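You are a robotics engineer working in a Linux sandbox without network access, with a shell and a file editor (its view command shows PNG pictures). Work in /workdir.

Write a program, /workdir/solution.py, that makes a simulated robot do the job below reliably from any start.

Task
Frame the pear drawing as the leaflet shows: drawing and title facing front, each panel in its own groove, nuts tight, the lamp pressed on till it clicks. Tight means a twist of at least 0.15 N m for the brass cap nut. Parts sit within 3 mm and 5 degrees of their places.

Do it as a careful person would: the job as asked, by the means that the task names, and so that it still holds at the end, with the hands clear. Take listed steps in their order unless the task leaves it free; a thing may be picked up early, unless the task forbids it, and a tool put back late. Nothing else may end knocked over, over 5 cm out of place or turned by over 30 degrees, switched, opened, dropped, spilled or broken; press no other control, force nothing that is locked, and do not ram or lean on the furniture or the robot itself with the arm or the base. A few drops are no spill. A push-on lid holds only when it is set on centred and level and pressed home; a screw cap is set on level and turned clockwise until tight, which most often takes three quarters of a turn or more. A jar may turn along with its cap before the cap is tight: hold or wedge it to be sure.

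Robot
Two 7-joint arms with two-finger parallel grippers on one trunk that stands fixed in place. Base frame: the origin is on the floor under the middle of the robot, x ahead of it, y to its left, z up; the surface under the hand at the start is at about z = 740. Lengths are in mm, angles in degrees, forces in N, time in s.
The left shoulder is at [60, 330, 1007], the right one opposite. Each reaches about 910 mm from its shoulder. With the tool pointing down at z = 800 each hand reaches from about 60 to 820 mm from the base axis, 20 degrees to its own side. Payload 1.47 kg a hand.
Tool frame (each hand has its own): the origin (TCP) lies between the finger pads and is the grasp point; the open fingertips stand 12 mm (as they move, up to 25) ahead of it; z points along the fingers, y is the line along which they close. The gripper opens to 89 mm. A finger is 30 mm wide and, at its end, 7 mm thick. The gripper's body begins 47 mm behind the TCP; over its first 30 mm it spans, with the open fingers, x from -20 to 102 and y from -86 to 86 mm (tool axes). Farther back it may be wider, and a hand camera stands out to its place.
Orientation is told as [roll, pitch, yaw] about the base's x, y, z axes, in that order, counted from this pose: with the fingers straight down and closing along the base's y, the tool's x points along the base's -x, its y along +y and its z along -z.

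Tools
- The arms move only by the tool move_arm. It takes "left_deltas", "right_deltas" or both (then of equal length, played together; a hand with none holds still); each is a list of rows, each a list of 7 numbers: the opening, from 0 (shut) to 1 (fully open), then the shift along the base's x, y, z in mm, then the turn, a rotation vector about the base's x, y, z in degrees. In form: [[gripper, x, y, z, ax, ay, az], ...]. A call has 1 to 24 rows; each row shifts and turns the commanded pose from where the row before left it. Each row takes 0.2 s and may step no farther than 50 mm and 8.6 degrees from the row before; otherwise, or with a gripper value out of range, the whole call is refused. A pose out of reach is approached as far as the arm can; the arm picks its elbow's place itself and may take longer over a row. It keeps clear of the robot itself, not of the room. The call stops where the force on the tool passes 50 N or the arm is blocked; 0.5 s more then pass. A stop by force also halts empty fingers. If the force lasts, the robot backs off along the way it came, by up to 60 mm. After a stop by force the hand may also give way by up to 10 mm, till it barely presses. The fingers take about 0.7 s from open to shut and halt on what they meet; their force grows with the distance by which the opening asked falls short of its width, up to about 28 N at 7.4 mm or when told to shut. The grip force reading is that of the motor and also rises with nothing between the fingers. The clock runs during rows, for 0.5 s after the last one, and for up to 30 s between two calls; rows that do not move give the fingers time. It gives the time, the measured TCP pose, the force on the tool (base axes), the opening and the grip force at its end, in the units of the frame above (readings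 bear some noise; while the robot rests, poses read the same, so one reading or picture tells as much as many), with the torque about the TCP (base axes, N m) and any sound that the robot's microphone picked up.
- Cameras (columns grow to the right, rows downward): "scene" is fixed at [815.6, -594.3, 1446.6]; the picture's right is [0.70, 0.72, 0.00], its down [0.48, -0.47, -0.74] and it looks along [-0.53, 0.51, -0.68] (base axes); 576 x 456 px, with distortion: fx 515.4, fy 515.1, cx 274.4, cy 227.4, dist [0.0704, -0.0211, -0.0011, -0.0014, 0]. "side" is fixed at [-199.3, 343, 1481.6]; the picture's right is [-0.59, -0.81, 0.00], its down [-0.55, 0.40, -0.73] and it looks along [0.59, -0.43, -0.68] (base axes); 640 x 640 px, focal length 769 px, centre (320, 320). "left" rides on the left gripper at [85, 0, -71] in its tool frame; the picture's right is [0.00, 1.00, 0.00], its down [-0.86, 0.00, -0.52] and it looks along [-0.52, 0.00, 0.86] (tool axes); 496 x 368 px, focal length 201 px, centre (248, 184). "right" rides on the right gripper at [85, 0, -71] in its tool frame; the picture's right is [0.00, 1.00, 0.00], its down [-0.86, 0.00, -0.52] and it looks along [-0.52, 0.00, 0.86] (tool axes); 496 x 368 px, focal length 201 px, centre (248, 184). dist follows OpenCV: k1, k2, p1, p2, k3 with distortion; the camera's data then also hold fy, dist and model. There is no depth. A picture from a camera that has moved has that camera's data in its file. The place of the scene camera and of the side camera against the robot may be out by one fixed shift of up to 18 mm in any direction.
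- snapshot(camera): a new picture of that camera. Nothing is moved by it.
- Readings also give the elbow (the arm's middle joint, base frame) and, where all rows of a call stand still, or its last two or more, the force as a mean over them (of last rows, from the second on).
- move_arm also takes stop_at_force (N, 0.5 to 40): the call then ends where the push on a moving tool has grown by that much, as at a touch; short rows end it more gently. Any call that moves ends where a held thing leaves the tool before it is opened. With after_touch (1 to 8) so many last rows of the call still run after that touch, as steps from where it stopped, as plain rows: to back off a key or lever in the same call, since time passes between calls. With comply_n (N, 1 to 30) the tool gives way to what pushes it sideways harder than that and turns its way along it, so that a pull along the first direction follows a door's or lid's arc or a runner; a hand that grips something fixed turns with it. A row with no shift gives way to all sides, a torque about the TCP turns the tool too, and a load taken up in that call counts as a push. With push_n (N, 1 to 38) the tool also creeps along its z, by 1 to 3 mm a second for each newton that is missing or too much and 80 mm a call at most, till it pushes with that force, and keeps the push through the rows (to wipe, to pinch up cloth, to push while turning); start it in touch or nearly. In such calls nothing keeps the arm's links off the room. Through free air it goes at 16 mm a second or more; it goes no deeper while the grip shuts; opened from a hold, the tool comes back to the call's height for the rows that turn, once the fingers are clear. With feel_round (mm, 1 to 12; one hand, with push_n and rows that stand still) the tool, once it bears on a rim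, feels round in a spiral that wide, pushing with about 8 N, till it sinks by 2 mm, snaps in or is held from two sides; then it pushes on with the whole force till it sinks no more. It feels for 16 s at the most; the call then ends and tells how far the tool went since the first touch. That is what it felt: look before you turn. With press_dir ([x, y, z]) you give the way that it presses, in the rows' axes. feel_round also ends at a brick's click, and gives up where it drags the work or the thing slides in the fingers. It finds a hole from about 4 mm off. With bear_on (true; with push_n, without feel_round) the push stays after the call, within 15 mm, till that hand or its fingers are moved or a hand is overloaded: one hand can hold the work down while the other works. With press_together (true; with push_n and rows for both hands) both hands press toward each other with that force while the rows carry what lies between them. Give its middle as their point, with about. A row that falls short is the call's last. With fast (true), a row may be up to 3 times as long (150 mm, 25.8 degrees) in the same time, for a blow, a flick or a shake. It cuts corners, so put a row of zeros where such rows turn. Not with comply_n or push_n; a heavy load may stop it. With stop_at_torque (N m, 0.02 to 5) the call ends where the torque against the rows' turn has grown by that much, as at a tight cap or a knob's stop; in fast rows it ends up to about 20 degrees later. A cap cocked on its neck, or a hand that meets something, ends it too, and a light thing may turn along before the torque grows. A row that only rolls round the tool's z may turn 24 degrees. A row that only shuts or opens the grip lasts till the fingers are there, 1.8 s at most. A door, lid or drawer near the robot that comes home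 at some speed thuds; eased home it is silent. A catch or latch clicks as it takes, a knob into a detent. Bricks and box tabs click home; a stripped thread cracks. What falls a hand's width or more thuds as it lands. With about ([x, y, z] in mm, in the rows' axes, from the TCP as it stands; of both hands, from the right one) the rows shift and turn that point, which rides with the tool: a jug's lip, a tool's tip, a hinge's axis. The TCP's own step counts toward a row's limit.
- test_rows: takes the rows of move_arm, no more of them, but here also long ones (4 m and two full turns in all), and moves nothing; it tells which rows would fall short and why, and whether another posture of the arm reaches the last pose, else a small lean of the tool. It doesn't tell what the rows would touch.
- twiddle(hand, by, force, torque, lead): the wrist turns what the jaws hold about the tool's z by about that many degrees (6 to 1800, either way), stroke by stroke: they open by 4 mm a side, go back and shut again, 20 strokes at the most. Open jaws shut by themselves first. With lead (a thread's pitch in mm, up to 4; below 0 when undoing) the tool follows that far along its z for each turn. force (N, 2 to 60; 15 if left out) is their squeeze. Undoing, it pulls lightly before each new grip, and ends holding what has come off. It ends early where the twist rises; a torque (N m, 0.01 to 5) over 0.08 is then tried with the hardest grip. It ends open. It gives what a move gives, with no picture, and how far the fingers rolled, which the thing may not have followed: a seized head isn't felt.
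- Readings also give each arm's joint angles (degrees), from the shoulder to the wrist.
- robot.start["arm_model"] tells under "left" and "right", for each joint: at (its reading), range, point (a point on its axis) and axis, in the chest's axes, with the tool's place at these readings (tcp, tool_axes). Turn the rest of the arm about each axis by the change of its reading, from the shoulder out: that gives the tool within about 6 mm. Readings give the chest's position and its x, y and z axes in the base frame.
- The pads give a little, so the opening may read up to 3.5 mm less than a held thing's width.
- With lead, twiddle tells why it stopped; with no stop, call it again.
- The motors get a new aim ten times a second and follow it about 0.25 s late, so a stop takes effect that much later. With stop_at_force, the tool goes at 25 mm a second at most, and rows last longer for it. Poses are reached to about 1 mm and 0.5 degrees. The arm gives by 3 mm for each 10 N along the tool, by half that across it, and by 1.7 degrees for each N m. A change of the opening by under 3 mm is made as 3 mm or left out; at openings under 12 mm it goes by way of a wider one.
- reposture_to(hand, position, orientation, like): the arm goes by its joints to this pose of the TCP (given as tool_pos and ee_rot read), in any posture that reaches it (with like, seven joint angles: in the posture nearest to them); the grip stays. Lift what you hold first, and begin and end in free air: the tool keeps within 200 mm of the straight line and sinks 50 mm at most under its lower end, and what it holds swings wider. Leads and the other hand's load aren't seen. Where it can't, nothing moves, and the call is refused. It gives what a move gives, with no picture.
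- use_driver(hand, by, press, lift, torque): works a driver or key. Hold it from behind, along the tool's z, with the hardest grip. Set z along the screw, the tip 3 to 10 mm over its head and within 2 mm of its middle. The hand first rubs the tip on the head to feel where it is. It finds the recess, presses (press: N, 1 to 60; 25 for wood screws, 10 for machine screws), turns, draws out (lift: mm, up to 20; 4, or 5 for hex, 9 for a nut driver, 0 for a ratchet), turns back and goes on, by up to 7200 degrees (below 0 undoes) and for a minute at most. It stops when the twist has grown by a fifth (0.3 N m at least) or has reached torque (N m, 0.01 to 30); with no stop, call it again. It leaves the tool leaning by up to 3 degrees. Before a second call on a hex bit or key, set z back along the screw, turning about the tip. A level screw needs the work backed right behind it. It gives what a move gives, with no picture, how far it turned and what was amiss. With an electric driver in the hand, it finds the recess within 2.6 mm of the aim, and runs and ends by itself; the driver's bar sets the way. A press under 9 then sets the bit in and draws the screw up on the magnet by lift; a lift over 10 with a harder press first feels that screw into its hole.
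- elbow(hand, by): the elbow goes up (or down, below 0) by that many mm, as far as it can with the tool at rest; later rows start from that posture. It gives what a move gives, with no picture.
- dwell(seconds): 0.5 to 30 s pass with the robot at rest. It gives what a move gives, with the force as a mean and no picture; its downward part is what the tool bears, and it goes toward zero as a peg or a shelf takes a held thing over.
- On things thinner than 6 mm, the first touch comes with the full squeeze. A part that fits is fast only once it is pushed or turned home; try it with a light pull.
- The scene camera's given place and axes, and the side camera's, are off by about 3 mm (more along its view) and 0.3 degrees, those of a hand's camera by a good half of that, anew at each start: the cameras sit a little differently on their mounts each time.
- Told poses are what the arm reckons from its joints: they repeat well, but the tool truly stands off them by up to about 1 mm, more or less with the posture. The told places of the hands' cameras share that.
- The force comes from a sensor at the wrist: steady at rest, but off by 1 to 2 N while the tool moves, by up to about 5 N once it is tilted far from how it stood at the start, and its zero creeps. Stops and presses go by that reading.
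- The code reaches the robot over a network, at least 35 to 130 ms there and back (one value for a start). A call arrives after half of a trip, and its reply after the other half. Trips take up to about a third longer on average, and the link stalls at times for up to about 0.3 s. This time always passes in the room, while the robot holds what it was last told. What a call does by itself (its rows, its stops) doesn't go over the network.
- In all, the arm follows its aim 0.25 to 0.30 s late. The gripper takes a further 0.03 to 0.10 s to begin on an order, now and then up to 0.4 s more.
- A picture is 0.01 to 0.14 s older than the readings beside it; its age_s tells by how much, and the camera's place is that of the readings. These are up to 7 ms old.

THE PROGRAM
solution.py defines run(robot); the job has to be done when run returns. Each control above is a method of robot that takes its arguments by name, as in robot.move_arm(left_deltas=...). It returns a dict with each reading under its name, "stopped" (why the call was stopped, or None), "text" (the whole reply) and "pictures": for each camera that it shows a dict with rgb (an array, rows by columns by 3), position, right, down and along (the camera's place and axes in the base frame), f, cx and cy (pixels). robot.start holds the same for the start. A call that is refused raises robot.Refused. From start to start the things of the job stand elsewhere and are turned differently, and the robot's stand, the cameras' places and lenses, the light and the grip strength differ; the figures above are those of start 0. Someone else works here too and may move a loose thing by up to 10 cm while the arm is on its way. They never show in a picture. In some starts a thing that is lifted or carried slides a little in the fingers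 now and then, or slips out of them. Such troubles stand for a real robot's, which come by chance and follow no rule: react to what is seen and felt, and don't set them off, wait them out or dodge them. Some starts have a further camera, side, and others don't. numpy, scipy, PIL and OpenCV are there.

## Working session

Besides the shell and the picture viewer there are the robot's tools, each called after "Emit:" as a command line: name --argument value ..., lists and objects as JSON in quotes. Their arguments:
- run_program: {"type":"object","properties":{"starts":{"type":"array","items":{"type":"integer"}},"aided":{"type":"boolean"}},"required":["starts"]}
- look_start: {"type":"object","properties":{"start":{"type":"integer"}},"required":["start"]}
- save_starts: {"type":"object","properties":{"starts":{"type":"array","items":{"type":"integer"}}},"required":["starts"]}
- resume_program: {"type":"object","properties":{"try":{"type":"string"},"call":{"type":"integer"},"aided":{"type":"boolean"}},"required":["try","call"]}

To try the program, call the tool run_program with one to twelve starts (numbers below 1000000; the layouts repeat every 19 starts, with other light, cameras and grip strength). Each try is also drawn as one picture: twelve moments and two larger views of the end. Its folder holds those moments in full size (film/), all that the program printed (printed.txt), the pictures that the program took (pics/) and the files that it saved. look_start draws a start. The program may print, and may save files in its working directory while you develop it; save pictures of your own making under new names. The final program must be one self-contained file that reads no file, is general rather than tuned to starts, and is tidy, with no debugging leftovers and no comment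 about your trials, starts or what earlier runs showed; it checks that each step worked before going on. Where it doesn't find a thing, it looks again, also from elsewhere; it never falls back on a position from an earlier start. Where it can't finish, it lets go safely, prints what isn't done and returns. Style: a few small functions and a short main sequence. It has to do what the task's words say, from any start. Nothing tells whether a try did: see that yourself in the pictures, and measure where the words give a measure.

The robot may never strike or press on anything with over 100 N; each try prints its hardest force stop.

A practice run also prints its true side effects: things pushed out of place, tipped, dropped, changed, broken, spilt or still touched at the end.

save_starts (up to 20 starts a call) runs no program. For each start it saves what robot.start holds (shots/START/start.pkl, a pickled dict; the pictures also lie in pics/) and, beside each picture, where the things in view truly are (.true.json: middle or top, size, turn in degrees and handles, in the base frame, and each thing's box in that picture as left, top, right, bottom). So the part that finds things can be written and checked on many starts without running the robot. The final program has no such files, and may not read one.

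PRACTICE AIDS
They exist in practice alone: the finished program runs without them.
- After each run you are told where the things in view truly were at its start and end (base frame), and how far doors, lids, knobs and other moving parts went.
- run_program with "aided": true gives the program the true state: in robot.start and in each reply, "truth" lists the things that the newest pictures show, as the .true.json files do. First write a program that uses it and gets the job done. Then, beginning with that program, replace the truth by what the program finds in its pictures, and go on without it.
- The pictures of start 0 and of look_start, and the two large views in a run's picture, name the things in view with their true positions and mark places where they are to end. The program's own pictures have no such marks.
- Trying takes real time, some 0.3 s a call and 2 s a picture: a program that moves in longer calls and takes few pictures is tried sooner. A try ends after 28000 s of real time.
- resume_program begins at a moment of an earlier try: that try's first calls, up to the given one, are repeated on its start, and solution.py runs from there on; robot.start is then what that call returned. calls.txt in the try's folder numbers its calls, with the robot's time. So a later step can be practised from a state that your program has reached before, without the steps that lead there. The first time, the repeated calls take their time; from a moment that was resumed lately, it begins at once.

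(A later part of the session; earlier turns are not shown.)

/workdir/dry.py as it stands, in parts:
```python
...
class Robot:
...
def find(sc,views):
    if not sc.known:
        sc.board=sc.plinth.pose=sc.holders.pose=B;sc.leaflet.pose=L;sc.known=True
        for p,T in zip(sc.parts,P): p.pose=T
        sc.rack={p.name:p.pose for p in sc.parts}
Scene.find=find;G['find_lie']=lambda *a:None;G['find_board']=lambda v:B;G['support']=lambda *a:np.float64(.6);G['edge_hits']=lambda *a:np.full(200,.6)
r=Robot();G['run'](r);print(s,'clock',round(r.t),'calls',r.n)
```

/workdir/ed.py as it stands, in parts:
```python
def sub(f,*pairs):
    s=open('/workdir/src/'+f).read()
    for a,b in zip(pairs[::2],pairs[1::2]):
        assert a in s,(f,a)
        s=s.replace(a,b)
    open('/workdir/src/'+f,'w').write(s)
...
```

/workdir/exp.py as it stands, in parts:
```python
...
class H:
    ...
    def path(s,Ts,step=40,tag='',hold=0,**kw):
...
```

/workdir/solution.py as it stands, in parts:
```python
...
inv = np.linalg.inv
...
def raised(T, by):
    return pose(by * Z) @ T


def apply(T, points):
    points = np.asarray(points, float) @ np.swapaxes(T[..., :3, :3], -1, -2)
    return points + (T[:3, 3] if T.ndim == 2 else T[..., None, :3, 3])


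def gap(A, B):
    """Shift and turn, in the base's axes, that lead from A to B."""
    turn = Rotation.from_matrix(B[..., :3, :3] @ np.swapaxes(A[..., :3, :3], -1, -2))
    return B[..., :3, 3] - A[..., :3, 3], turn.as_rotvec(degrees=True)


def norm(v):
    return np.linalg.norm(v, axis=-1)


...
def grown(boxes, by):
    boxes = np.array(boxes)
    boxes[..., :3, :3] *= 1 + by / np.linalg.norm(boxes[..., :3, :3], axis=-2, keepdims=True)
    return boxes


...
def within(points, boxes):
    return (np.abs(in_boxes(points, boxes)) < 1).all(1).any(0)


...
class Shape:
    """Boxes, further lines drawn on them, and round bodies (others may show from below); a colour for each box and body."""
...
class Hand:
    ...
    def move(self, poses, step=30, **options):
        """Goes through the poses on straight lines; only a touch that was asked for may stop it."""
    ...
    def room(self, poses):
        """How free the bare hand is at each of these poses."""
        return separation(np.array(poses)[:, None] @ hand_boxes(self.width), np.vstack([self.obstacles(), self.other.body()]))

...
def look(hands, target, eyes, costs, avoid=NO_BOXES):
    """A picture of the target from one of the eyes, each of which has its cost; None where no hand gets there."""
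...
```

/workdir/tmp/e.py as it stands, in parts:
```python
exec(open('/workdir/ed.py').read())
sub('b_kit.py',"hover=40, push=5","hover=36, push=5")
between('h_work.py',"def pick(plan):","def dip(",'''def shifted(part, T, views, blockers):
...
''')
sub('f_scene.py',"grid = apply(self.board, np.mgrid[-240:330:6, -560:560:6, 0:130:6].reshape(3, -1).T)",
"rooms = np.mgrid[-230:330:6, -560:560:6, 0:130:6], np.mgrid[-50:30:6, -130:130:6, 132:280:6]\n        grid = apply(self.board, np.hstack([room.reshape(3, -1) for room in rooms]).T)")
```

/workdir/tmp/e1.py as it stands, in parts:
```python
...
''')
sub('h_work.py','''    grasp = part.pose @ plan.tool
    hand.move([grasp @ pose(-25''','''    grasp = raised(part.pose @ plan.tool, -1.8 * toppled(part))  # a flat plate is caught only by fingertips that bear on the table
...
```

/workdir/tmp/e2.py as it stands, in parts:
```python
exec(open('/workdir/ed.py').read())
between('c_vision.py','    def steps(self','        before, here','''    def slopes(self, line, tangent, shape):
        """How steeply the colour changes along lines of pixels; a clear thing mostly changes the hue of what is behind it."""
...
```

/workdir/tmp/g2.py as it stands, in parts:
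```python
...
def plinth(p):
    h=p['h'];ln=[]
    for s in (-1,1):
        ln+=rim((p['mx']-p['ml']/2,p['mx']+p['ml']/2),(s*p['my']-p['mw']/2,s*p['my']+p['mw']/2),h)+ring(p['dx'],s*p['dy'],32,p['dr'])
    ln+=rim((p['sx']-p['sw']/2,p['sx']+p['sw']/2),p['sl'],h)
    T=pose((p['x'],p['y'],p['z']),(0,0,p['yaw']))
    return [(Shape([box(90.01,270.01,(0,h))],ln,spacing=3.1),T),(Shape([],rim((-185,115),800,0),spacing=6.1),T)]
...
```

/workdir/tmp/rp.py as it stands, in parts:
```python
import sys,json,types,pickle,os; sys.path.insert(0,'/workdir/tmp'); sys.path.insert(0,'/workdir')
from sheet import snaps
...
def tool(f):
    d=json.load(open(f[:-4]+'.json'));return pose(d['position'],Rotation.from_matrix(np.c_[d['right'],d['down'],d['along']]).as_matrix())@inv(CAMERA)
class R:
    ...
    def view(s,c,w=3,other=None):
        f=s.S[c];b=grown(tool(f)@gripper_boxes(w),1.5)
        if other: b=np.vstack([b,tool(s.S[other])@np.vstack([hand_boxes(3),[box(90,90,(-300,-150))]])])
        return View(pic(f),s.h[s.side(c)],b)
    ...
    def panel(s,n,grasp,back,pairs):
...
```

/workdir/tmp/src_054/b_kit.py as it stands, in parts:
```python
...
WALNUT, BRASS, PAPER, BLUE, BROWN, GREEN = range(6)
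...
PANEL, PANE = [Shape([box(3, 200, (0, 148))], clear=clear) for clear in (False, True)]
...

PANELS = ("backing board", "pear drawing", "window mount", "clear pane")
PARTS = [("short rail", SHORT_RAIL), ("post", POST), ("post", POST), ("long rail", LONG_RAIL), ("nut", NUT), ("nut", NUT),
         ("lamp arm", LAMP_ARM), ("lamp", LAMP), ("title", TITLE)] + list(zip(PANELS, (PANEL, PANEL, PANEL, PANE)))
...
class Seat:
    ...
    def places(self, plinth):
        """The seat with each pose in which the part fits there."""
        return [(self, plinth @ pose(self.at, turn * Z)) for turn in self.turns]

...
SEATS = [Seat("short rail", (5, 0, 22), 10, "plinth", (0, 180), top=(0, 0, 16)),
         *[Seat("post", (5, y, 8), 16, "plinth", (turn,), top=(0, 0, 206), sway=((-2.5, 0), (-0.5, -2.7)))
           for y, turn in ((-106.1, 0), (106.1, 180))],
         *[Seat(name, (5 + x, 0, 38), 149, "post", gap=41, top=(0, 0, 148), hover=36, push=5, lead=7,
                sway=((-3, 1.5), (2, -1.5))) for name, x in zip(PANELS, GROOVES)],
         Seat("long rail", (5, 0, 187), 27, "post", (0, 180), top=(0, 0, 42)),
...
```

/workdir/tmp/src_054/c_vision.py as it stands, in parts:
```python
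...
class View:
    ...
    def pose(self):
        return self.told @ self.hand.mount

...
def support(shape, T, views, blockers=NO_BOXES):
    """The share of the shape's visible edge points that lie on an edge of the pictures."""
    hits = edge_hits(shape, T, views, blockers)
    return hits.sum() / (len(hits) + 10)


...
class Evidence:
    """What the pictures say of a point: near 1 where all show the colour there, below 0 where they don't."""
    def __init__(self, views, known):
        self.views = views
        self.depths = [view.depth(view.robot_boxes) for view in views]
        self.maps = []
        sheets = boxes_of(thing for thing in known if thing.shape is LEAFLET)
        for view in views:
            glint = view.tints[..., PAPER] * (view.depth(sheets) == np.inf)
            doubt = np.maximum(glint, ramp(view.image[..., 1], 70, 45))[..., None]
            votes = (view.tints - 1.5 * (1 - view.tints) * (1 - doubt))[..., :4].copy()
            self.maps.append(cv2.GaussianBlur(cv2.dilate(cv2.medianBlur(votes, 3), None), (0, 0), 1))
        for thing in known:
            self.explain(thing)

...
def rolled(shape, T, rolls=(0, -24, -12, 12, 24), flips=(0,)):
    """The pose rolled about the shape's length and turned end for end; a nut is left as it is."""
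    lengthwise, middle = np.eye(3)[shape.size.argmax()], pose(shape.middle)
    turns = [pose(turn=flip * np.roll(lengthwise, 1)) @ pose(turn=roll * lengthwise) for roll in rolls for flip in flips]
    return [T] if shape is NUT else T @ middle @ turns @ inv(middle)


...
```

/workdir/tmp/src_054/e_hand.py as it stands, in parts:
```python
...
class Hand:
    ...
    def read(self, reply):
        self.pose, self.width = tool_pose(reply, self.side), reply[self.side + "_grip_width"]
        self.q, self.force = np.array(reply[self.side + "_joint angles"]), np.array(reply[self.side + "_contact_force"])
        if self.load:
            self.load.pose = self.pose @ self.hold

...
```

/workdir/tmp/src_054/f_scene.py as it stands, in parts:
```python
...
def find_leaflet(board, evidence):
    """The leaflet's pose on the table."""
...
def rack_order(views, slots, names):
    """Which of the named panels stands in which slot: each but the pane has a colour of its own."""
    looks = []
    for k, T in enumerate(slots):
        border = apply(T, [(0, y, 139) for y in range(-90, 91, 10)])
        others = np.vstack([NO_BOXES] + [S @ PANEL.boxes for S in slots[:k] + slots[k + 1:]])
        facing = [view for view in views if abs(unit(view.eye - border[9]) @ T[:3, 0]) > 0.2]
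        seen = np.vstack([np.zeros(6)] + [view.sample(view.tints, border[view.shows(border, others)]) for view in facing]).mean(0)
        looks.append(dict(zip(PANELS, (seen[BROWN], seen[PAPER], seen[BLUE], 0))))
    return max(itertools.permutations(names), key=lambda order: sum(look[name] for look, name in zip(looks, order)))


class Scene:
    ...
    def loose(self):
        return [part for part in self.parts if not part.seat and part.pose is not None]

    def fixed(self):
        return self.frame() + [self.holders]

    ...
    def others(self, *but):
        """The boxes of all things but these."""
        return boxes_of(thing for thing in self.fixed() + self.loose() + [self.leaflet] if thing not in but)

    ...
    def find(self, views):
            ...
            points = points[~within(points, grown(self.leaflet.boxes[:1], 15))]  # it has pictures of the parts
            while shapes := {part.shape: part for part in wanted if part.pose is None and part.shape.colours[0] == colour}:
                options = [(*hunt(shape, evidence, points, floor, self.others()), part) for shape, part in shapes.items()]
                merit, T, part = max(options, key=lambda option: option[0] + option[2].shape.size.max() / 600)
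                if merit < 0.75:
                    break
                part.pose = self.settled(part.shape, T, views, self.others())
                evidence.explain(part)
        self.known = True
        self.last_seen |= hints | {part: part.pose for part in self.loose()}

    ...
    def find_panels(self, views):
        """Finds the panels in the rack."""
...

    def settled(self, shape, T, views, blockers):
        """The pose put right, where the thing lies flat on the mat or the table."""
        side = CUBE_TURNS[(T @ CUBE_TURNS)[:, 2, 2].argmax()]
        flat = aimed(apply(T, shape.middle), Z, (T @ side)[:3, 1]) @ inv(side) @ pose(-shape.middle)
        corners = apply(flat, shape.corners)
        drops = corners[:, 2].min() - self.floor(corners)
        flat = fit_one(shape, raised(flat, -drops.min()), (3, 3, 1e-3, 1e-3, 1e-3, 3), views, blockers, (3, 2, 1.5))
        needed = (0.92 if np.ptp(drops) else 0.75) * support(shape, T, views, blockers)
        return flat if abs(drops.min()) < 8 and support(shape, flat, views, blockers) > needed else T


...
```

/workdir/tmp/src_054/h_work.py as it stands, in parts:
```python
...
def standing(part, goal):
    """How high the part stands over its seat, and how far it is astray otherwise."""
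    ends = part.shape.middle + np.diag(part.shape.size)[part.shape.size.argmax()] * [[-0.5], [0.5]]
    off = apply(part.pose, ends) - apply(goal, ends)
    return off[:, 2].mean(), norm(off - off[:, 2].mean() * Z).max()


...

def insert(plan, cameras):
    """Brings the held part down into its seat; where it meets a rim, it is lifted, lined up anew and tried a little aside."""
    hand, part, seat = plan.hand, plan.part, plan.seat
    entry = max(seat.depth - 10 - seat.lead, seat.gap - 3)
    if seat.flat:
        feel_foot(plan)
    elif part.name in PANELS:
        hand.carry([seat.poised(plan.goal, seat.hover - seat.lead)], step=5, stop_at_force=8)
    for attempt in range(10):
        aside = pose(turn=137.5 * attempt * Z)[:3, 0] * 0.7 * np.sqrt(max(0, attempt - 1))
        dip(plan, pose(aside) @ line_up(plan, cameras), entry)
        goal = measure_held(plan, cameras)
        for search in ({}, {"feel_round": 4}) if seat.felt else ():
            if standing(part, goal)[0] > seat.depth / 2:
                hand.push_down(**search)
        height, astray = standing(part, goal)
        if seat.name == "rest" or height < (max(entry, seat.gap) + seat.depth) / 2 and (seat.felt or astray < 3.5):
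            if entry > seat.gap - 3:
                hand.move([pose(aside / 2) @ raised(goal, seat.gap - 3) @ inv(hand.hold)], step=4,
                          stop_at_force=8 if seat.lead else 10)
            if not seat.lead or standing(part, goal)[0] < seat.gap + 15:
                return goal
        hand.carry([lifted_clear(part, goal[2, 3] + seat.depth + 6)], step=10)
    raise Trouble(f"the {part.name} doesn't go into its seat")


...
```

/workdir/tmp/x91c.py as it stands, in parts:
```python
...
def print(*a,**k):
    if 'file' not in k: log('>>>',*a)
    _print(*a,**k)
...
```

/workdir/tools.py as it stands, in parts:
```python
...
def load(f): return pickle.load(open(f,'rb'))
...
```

```bash
cd /workdir && cat > tmp/edit56.py <<'E'
import sys; sys.path.insert(0,'/workdir')
from ed import sub
sub('b_kit.py','''PARTS = [("short rail"''','''PANEL_COLOURS = dict(zip(PANELS, (BROWN, PAPER, BLUE)))  # the pane has none
PARTS = [("short rail"''')
sub('c_vision.py','''            votes = (view.tints - 1.5 * (1 - view.tints) * (1 - doubt))[..., :4].copy()
            self.maps.append(cv2.GaussianBlur(cv2.dilate(cv2.medianBlur(votes, 3), None), (0, 0), 1))
''','''            votes = cv2.split(view.tints - 1.5 * (1 - view.tints) * (1 - doubt))
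            self.maps.append(np.dstack([cv2.GaussianBlur(cv2.dilate(cv2.medianBlur(v, 3), None), (0, 0), 1) for v in votes]))
''')
sub('f_scene.py','''        self.known = True
''','''        for part in self.loose():
            if part.tried and part.name in PANEL_COLOURS:
                self.find_fallen(part, views, grid)
        self.known = True
''','''    def settled(self''','''    def find_fallen(self, panel, views, grid):
        """Looks all over the table for a panel that doesn't show in the rack; it is taken to have turned as little as can be."""
        shape, blockers = Shape(PANEL.blocks, colours=PANEL_COLOURS[panel.name]), self.others(panel)
        if support(shape, panel.pose, views, blockers) > 0.35:
            return
        evidence = Evidence(views, [thing for thing in self.fixed() + self.loose() + [self.leaflet] if thing is not panel])
        merit, T = hunt(shape, evidence, grid[~within(grid, grown(self.leaflet.boxes, 15))], self.board[2, 3] - 6, blockers)
        if merit > 0.75:
            panel.pose = min(rolled(shape, T, (0, 180), (0, 180)), key=lambda lie: norm(gap(panel.pose, lie)[1]))

    def settled(self''','''        looks.append(dict(zip(PANELS, (seen[BROWN], seen[PAPER], seen[BLUE], 0))))
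    return max(itertools.permutations(names), key=lambda order: sum(look[name] for look, name in zip(looks, order)))''',
'''        looks.append({name: seen[colour] for name, colour in PANEL_COLOURS.items()})
    return max(itertools.permutations(names), key=lambda order: sum(look.get(name, 0) for look, name in zip(looks, order)))''')
sub('h_work.py','''                hand.move([pose(aside / 2) @ raised(goal, seat.gap - 3) @ inv(hand.hold)], step=4,
                          stop_at_force=8 if seat.lead else 10)
''','''                lower(plan, pose(aside / 2) @ goal)
''','''def insert(plan''','''def lower(plan, aim):
    """Lowers the held part to where it is let go; the fingers stay clear above the panels that are in already."""
    hand, seat = plan.hand, plan.seat
    down = raised(aim, seat.gap - 3) @ inv(hand.hold)
    if seat.name in PANELS:
        down = raised(down, np.clip(4 - hand.room([down])[0], 0, 10))
    hand.move([down], step=4, stop_at_force=8 if seat.name in PANELS else 10)


def insert(plan''')
E
python tmp/edit56.py && python build.py && cat > tmp/r114.py <<'E'
from rp import *
import solution,time
run,xy,start=sys.argv[1],eval(sys.argv[2]),eval(sys.argv[3])
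r=R(run,xy);sc=r.scene
h0=solution.hunt
def hunt(shape,*a):
    m,T=h0(shape,*a);print(' hunt',round(m,2),None if T is None else (apply(T,shape.middle),T[:3,0]));return m,T
solution.hunt=hunt
rooms = np.mgrid[-230:330:6, -560:560:6, 0:130:6], np.mgrid[-50:30:6, -130:130:6, 132:280:6]
grid = apply(sc.board, np.hstack([room.reshape(3, -1) for room in rooms]).T)
sc.find_panels(r.views0);print({p.name:round(support(p.shape,p.pose,r.views0,sc.others(p)),2) for p in sc.loose()},{k:v[0,3].round() for k,v in sc.rack.items()})
sc.leaflet.pose=find_leaflet(sc.board,Evidence(r.views0,sc.fixed()+sc.loose()))
keys=sorted(r.S);i0=keys.index(start[0])
for k in start[1]:
    r.seat(5);views=[r.view(c,15) for c in keys[i0+9*k:i0+9*k+8]];sc.find_panels(views)
    p=[p for p in sc.parts if p.name=='window mount'][0];t=time.time()
    print(k,'rack support',round(support(p.shape,p.pose,views,sc.others(p)),2));sc.find_fallen(p,views,grid);print(' ->',p.middle,gap(pose(),p.pose)[1],round(time.time()-t,1))
    if k==0: pickle.dump(p.pose,open(run+'_fallen.pk','wb'))
E
cd tmp; export OMP_NUM_THREADS=1 OPENBLAS_NUM_THREADS=1; (timeout 100 python r114.py 055_start114 "(400,-95)" "(268,(0,1,2,3))" > a.out 2>&1 &  timeout 100 python r114.py 055_start112 "(550,-95)" "(289,(0,1))" > b.out 2>&1; wait); cat a.out b.out
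```

```text
{'backing board': np.float64(0.71), 'pear drawing': np.float64(0.67), 'window mount': np.float64(0.64), 'clear pane': np.float64(0.49)} {'backing board': np.float64(472.0), 'clear pane': np.float64(427.0), 'pear drawing': np.float64(382.0), 'window mount': np.float64(337.0)}
0 rack support 0.18
 hunt 1.05 (array([355.81, -21.08, 815.05]), array([-0.91, -0.01,  0.4 ]))
 -> [355.81 -21.08 815.05] [-0.41 23.86  0.88] 5.3
1 rack support 0.22
 hunt 0.71 (array([397.57, -87.37, 855.96]), array([ 0.97, -0.  , -0.24]))
 -> [336.39 189.63 824.03] [-0.01 -0.51  0.35] 6.4
2 rack support 0.24
 hunt 0.61 (array([ 398.02, -109.82,  856.36]), array([ 0.98,  0.05, -0.17]))
 -> [334.63 190.54 824.25] [-0.03 -1.98  0.3 ] 5.9
3 rack support 0.23
 hunt 1.08 (array([355.89, -21.78, 816.12]), array([-0.92, -0.01,  0.4 ]))
 -> [355.89 -21.78 816.12] [-0.42 23.79  0.58] 4.5
{'backing board': np.float64(0.6), 'pear drawing': np.float64(0.81), 'window mount': np.float64(0.74), 'clear pane': np.float64(0.54)} {'backing board': np.float64(621.0), 'clear pane': np.float64(576.0), 'pear drawing': np.float64(531.0), 'window mount': np.float64(486.0)}
0 rack support 0.21
 hunt 0.0 (array([559.08, -95.25, 832.51]), array([ 0.98, -0.06, -0.18]))
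 -> [486.14 189.67 824.04] [0.   0.47 0.15] 5.9
1 rack support 0.16
 hunt 0.57 (array([ 546.72, -107.35,  854.57]), array([-0.96, -0.04,  0.29]))
 -> [484.34 189.15 823.95] [-0.   -1.32  0.51] 5.6
```

```bash
cd /workdir && python - <<'E'
from ed import sub
sub('f_scene.py','''        if merit > 0.75:
            panel.pose = min(rolled(shape, T, (0, 180), (0, 180)), key=lambda lie: norm(gap(panel.pose, lie)[1]))
''','''        lies = rolled(shape, T, (0, 180), (0, 180)) if merit > 0.9 else ()
        panel.pose = min(lies, key=lambda lie: norm(gap(panel.pose, lie)[1]), default=None)
''')
s=open('dry.py').read()
s=s.replace("        sc.rack={p.name:p.pose for p in sc.parts}\n","""        sc.rack={p.name:p.pose for p in sc.parts}
        for seat in SEATS[:int(sys.argv[2])]:
            p=[p for p in sc.parts if p.name==seat.name and not p.seat][0];p.seat=seat;p.pose=seat.places(sc.plinth.pose)[0][1]
        if s==0: [p for p in sc.parts if p.name=='window mount'][0].pose=pickle.load(open('/workdir/tmp/055_start114_fallen.pk','rb'))
""")
s=s.replace("r=Robot();","""np.set_printoptions(precision=2,suppress=True)
pick0,lower0=G['pick'],G['lower']
def pick(plan):
    if plan.part.name=='long rail': sys.exit()
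    g=plan.part.pose@plan.tool;print(plan.part.name,'->',plan.seat.name,plan.hand.side,round(plan.cost,1),plan.tool[:3,3],plan.tool[:3,2],g[:3,3],g[:3,2],flush=True);pick0(plan)
def lower(plan,aim):
    lower0(plan,aim);print('  let go at',round(standing(plan.part,plan.goal)[0],1),'room',plan.hand.room([plan.hand.pose]),flush=True)
G['pick'],G['lower']=pick,lower
r=Robot();""")
open('tmp/dry56.py','w').write(s)
E
python build.py; export OMP_NUM_THREADS=1 OPENBLAS_NUM_THREADS=1; (timeout 70 python tmp/dry56.py 0 5 > tmp/a.out 2>&1 &  timeout 70 python tmp/dry56.py 17 3 > tmp/b.out 2>&1; wait); cat tmp/a.out; echo; cat tmp/b.out
```

```text
window mount -> window mount right 73.1 [  0.    67.37 146.54] [ 0.   -0.26 -0.97] [384.04  47.02 881.13] [-0.39 -0.27 -0.88]
  let go at 37.9 room [8.93]
clear pane -> clear pane right 17.9 [  0.     0.   138.49] [ 0. -0. -1.] [423.1  189.09 888.66] [ 0.01  0.   -1.  ]
  let go at 38.0 room [3.99]

backing board -> backing board right 21.6 [  0.    -9.42 139.76] [ 0.    0.5  -0.87] [615.69 181.5  889.39] [ 0.03  0.5  -0.87]
  let go at 38.0 room [40.]
pear drawing -> pear drawing right 19.7 [  0.     6.6  138.81] [ 0.    0.26 -0.97] [528.37 196.15 888.72] [ 0.01  0.26 -0.97]
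  let go at 40.7 room [3.95]
window mount -> window mount right 19.6 [  0.     6.6  138.81] [ 0.    0.26 -0.97] [487.11 196.99 888.77] [-0.02  0.26 -0.97]
  let go at 40.8 room [4.05]
clear pane -> clear pane left 20.3 [  0.    -6.6  138.81] [ 0.   -0.26 -0.97] [573.02 183.18 888.95] [ 0.01 -0.26 -0.97]
  let go at 40.8 room [4.05]
```

```bash
cd /workdir && cp -r src tmp/src_056 && diff runs/055_start99/solution.py solution.py; python -m pyflakes solution.py 2>&1 | head -3
```

```text
264a265
> PANEL_COLOURS = dict(zip(PANELS, (BROWN, PAPER, BLUE)))  # the pane has none
545,546c546,547
<             votes = (view.tints - 1.5 * (1 - view.tints) * (1 - doubt))[..., :4].copy()
<             self.maps.append(cv2.GaussianBlur(cv2.dilate(cv2.medianBlur(votes, 3), None), (0, 0), 1))
---
>             votes = cv2.split(view.tints - 1.5 * (1 - view.tints) * (1 - doubt))
>             self.maps.append(np.dstack([cv2.GaussianBlur(cv2.dilate(cv2.medianBlur(v, 3), None), (0, 0), 1) for v in votes]))
1068,1069c1069,1070
<         looks.append(dict(zip(PANELS, (seen[BROWN], seen[PAPER], seen[BLUE], 0))))
<     return max(itertools.permutations(names), key=lambda order: sum(look[name] for look, name in zip(looks, order)))
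---
>         looks.append({name: seen[colour] for name, colour in PANEL_COLOURS.items()})
>     return max(itertools.permutations(names), key=lambda order: sum(look.get(name, 0) for look, name in zip(looks, order)))
1140a1142,1144
>         for part in self.loose():
>             if part.tried and part.name in PANEL_COLOURS:
>                 self.find_fallen(part, views, grid)
1180a1185,1194
>     def find_fallen(self, panel, views, grid):
>         """Looks all over the table for a panel that doesn't show in the rack; it is taken to have turned as little as can be."""
>         shape, blockers = Shape(PANEL.blocks, colours=PANEL_COLOURS[panel.name]), self.others(panel)
>         if support(shape, panel.pose, views, blockers) > 0.35:
>             return
>         evidence = Evidence(views, [thing for thing in self.fixed() + self.loose() + [self.leaflet] if thing is not panel])
>         merit, T = hunt(shape, evidence, grid[~within(grid, grown(self.leaflet.boxes, 15))], self.board[2, 3] - 6, blockers)
>         lies = rolled(shape, T, (0, 180), (0, 180)) if merit > 0.9 else ()
>         panel.pose = min(lies, key=lambda lie: norm(gap(panel.pose, lie)[1]), default=None)
> 
1683a1698,1706
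> def lower(plan, aim):
>     """Lowers the held part to where it is let go; the fingers stay clear above the panels that are in already."""
>     hand, seat = plan.hand, plan.seat
>     down = raised(aim, seat.gap - 3) @ inv(hand.hold)
>     if seat.name in PANELS:
>         down = raised(down, np.clip(4 - hand.room([down])[0], 0, 10))
>     hand.move([down], step=4, stop_at_force=8 if seat.name in PANELS else 10)
> 
> 
1702,1703c1725
<                 hand.move([pose(aside / 2) @ raised(goal, seat.gap - 3) @ inv(hand.hold)], step=4,
<                           stop_at_force=8 if seat.lead else 10)
---
>                 lower(plan, pose(aside / 2) @ goal)
python3.13: No module named pyflakes
```

Emit:
run_program --starts '[112,114]'

```text
start 112: the program ran to its end; ended at 1473 s after 670 calls; force stops 0; side effects: none; picture: runs/056_start112/film.png
truly, at the start (base frame, mm): short bottom rail middle [359.0, 15.0, 753.0], turned 99.0 degrees; grooved post middle [658.0, -153.0, 757.0], turned -165.0 degrees; grooved post middle [390.0, -457.0, 849.0], turned 155.0 degrees; clear pane middle [573.0, 190.0, 824.0], turned -90.0 degrees; window mount middle [487.0, 190.0, 824.0], turned -90.0 degrees; pear drawing middle [528.0, 190.0, 824.0], turned -90.0 degrees; backing board middle [618.0, 190.0, 824.0], turned -90.0 degrees; long top rail middle [400.0, -295.0, 767.0], turned 78.0 degrees; lamp arm middle [605.0, -450.0, 778.0], turned -90.0 degrees; title plate middle [410.0, 195.0, 763.0], turned -90.0 degrees; brass cap nut middle [520.0, -295.0, 756.0], turned -90.0 degrees; brass cap nut middle [521.0, -372.0, 756.0], turned -143.0 degrees; picture lamp middle [470.0, -430.0, 754.0], turned -90.0 degrees; frame plinth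 middle [550.0, -95.0, 762.0], turned -90.0 degrees; green parts board middle [515.0, -95.0, 758.0], turned -90.0 degrees; framing leaflet middle [833.0, -145.0, 873.0], turned -102.0 degrees
truly, at the end (base frame, mm): short bottom rail middle [555.0, -95.0, 776.0], turned 90.0 degrees; grooved post middle [556.0, -200.0, 857.0], turned 89.0 degrees; grooved post middle [555.0, 11.0, 857.0], turned -91.0 degrees; clear pane middle [544.0, -94.0, 858.0], turned -90.0 degrees; window mount middle [552.0, -94.0, 858.0], turned -90.0 degrees; pear drawing middle [559.0, -94.0, 858.0], turned -90.0 degrees; backing board middle [567.0, -94.0, 858.0], turned -90.0 degrees; long top rail middle [555.0, -94.0, 954.0], turned 90.0 degrees; lamp arm middle [535.0, -94.0, 978.0], turned -90.0 degrees; title plate middle [519.0, -95.0, 774.0], turned -90.0 degrees; brass cap nut middle [555.0, 11.0, 959.0], turned -91.0 degrees; brass cap nut middle [556.0, -200.0, 959.0], turned -137.0 degrees; picture lamp middle [516.0, -94.0, 1005.0], turned -87.0 degrees
Trouble: the title slipped out of the fingers
The drawing is framed.

start 114: the program ran to its end; ended at 1292 s after 618 calls; force stops 0; side effects: none; picture: runs/056_start114/film.png
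truly, at the start (base frame, mm): short bottom rail middle [213.0, -72.0, 754.0], turned -90.0 degrees; grooved post middle [253.0, -424.0, 757.0], turned 179.0 degrees; grooved post middle [548.0, -137.0, 751.0], turned -164.0 degrees; clear pane middle [423.0, 190.0, 824.0], turned -90.0 degrees; window mount middle [337.0, 190.0, 824.0], turned -90.0 degrees; pear drawing middle [378.0, 190.0, 824.0], turned -90.0 degrees; backing board middle [468.0, 190.0, 824.0], turned -90.0 degrees; long top rail middle [270.0, -240.0, 767.0], turned -90.0 degrees; lamp arm middle [455.0, -450.0, 778.0], turned -90.0 degrees; title plate middle [260.0, 195.0, 763.0], turned -90.0 degrees; brass cap nut middle [370.0, -295.0, 756.0], turned -90.0 degrees; brass cap nut middle [371.0, -335.0, 756.0], turned 113.0 degrees; picture lamp middle [347.0, -432.0, 754.0], turned -56.0 degrees; frame plinth middle [400.0, -95.0, 762.0], turned -90.0 degrees; green parts board middle [365.0, -95.0, 758.0], turned -90.0 degrees; framing leaflet middle [692.0, -107.0, 873.0], turned -78.0 degrees
truly, at the end (base frame, mm): short bottom rail middle [405.0, -95.0, 776.0], turned -90.0 degrees; grooved post middle [406.0, -201.0, 857.0], turned 89.0 degrees; grooved post middle [405.0, 11.0, 857.0], turned -91.0 degrees; clear pane middle [394.0, -94.0, 858.0], turned -90.0 degrees; window mount middle [401.0, -94.0, 858.0], turned -90.0 degrees; pear drawing middle [409.0, -95.0, 858.0], turned -90.0 degrees; backing board middle [416.0, -95.0, 858.0], turned -90.0 degrees; long top rail middle [406.0, -94.0, 954.0], turned -90.0 degrees; lamp arm middle [386.0, -94.0, 978.0], turned -90.0 degrees; title plate middle [369.0, -94.0, 774.0], turned -89.0 degrees; brass cap nut middle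 [405.0, 11.0, 959.0], turned -78.0 degrees; brass cap nut middle [406.0, -201.0, 959.0], turned 88.0 degrees; picture lamp middle [366.0, -94.0, 1005.0], turned 91.0 degrees
Trouble: the long rail slipped out of the fingers
The drawing is framed.
```

```bash
cd /workdir && cmp solution.py runs/056_start114/solution.py && cmp solution.py runs/056_start112/solution.py && echo "same as last run"; grep -nE "^(import|from) |open\(|pickle|truth" solution.py
```

```text
same as last run
7:import copy
8:import functools
9:import itertools
10:from dataclasses import dataclass
12:import cv2
13:import numpy as np
14:from scipy.spatial.transform import Rotation
```

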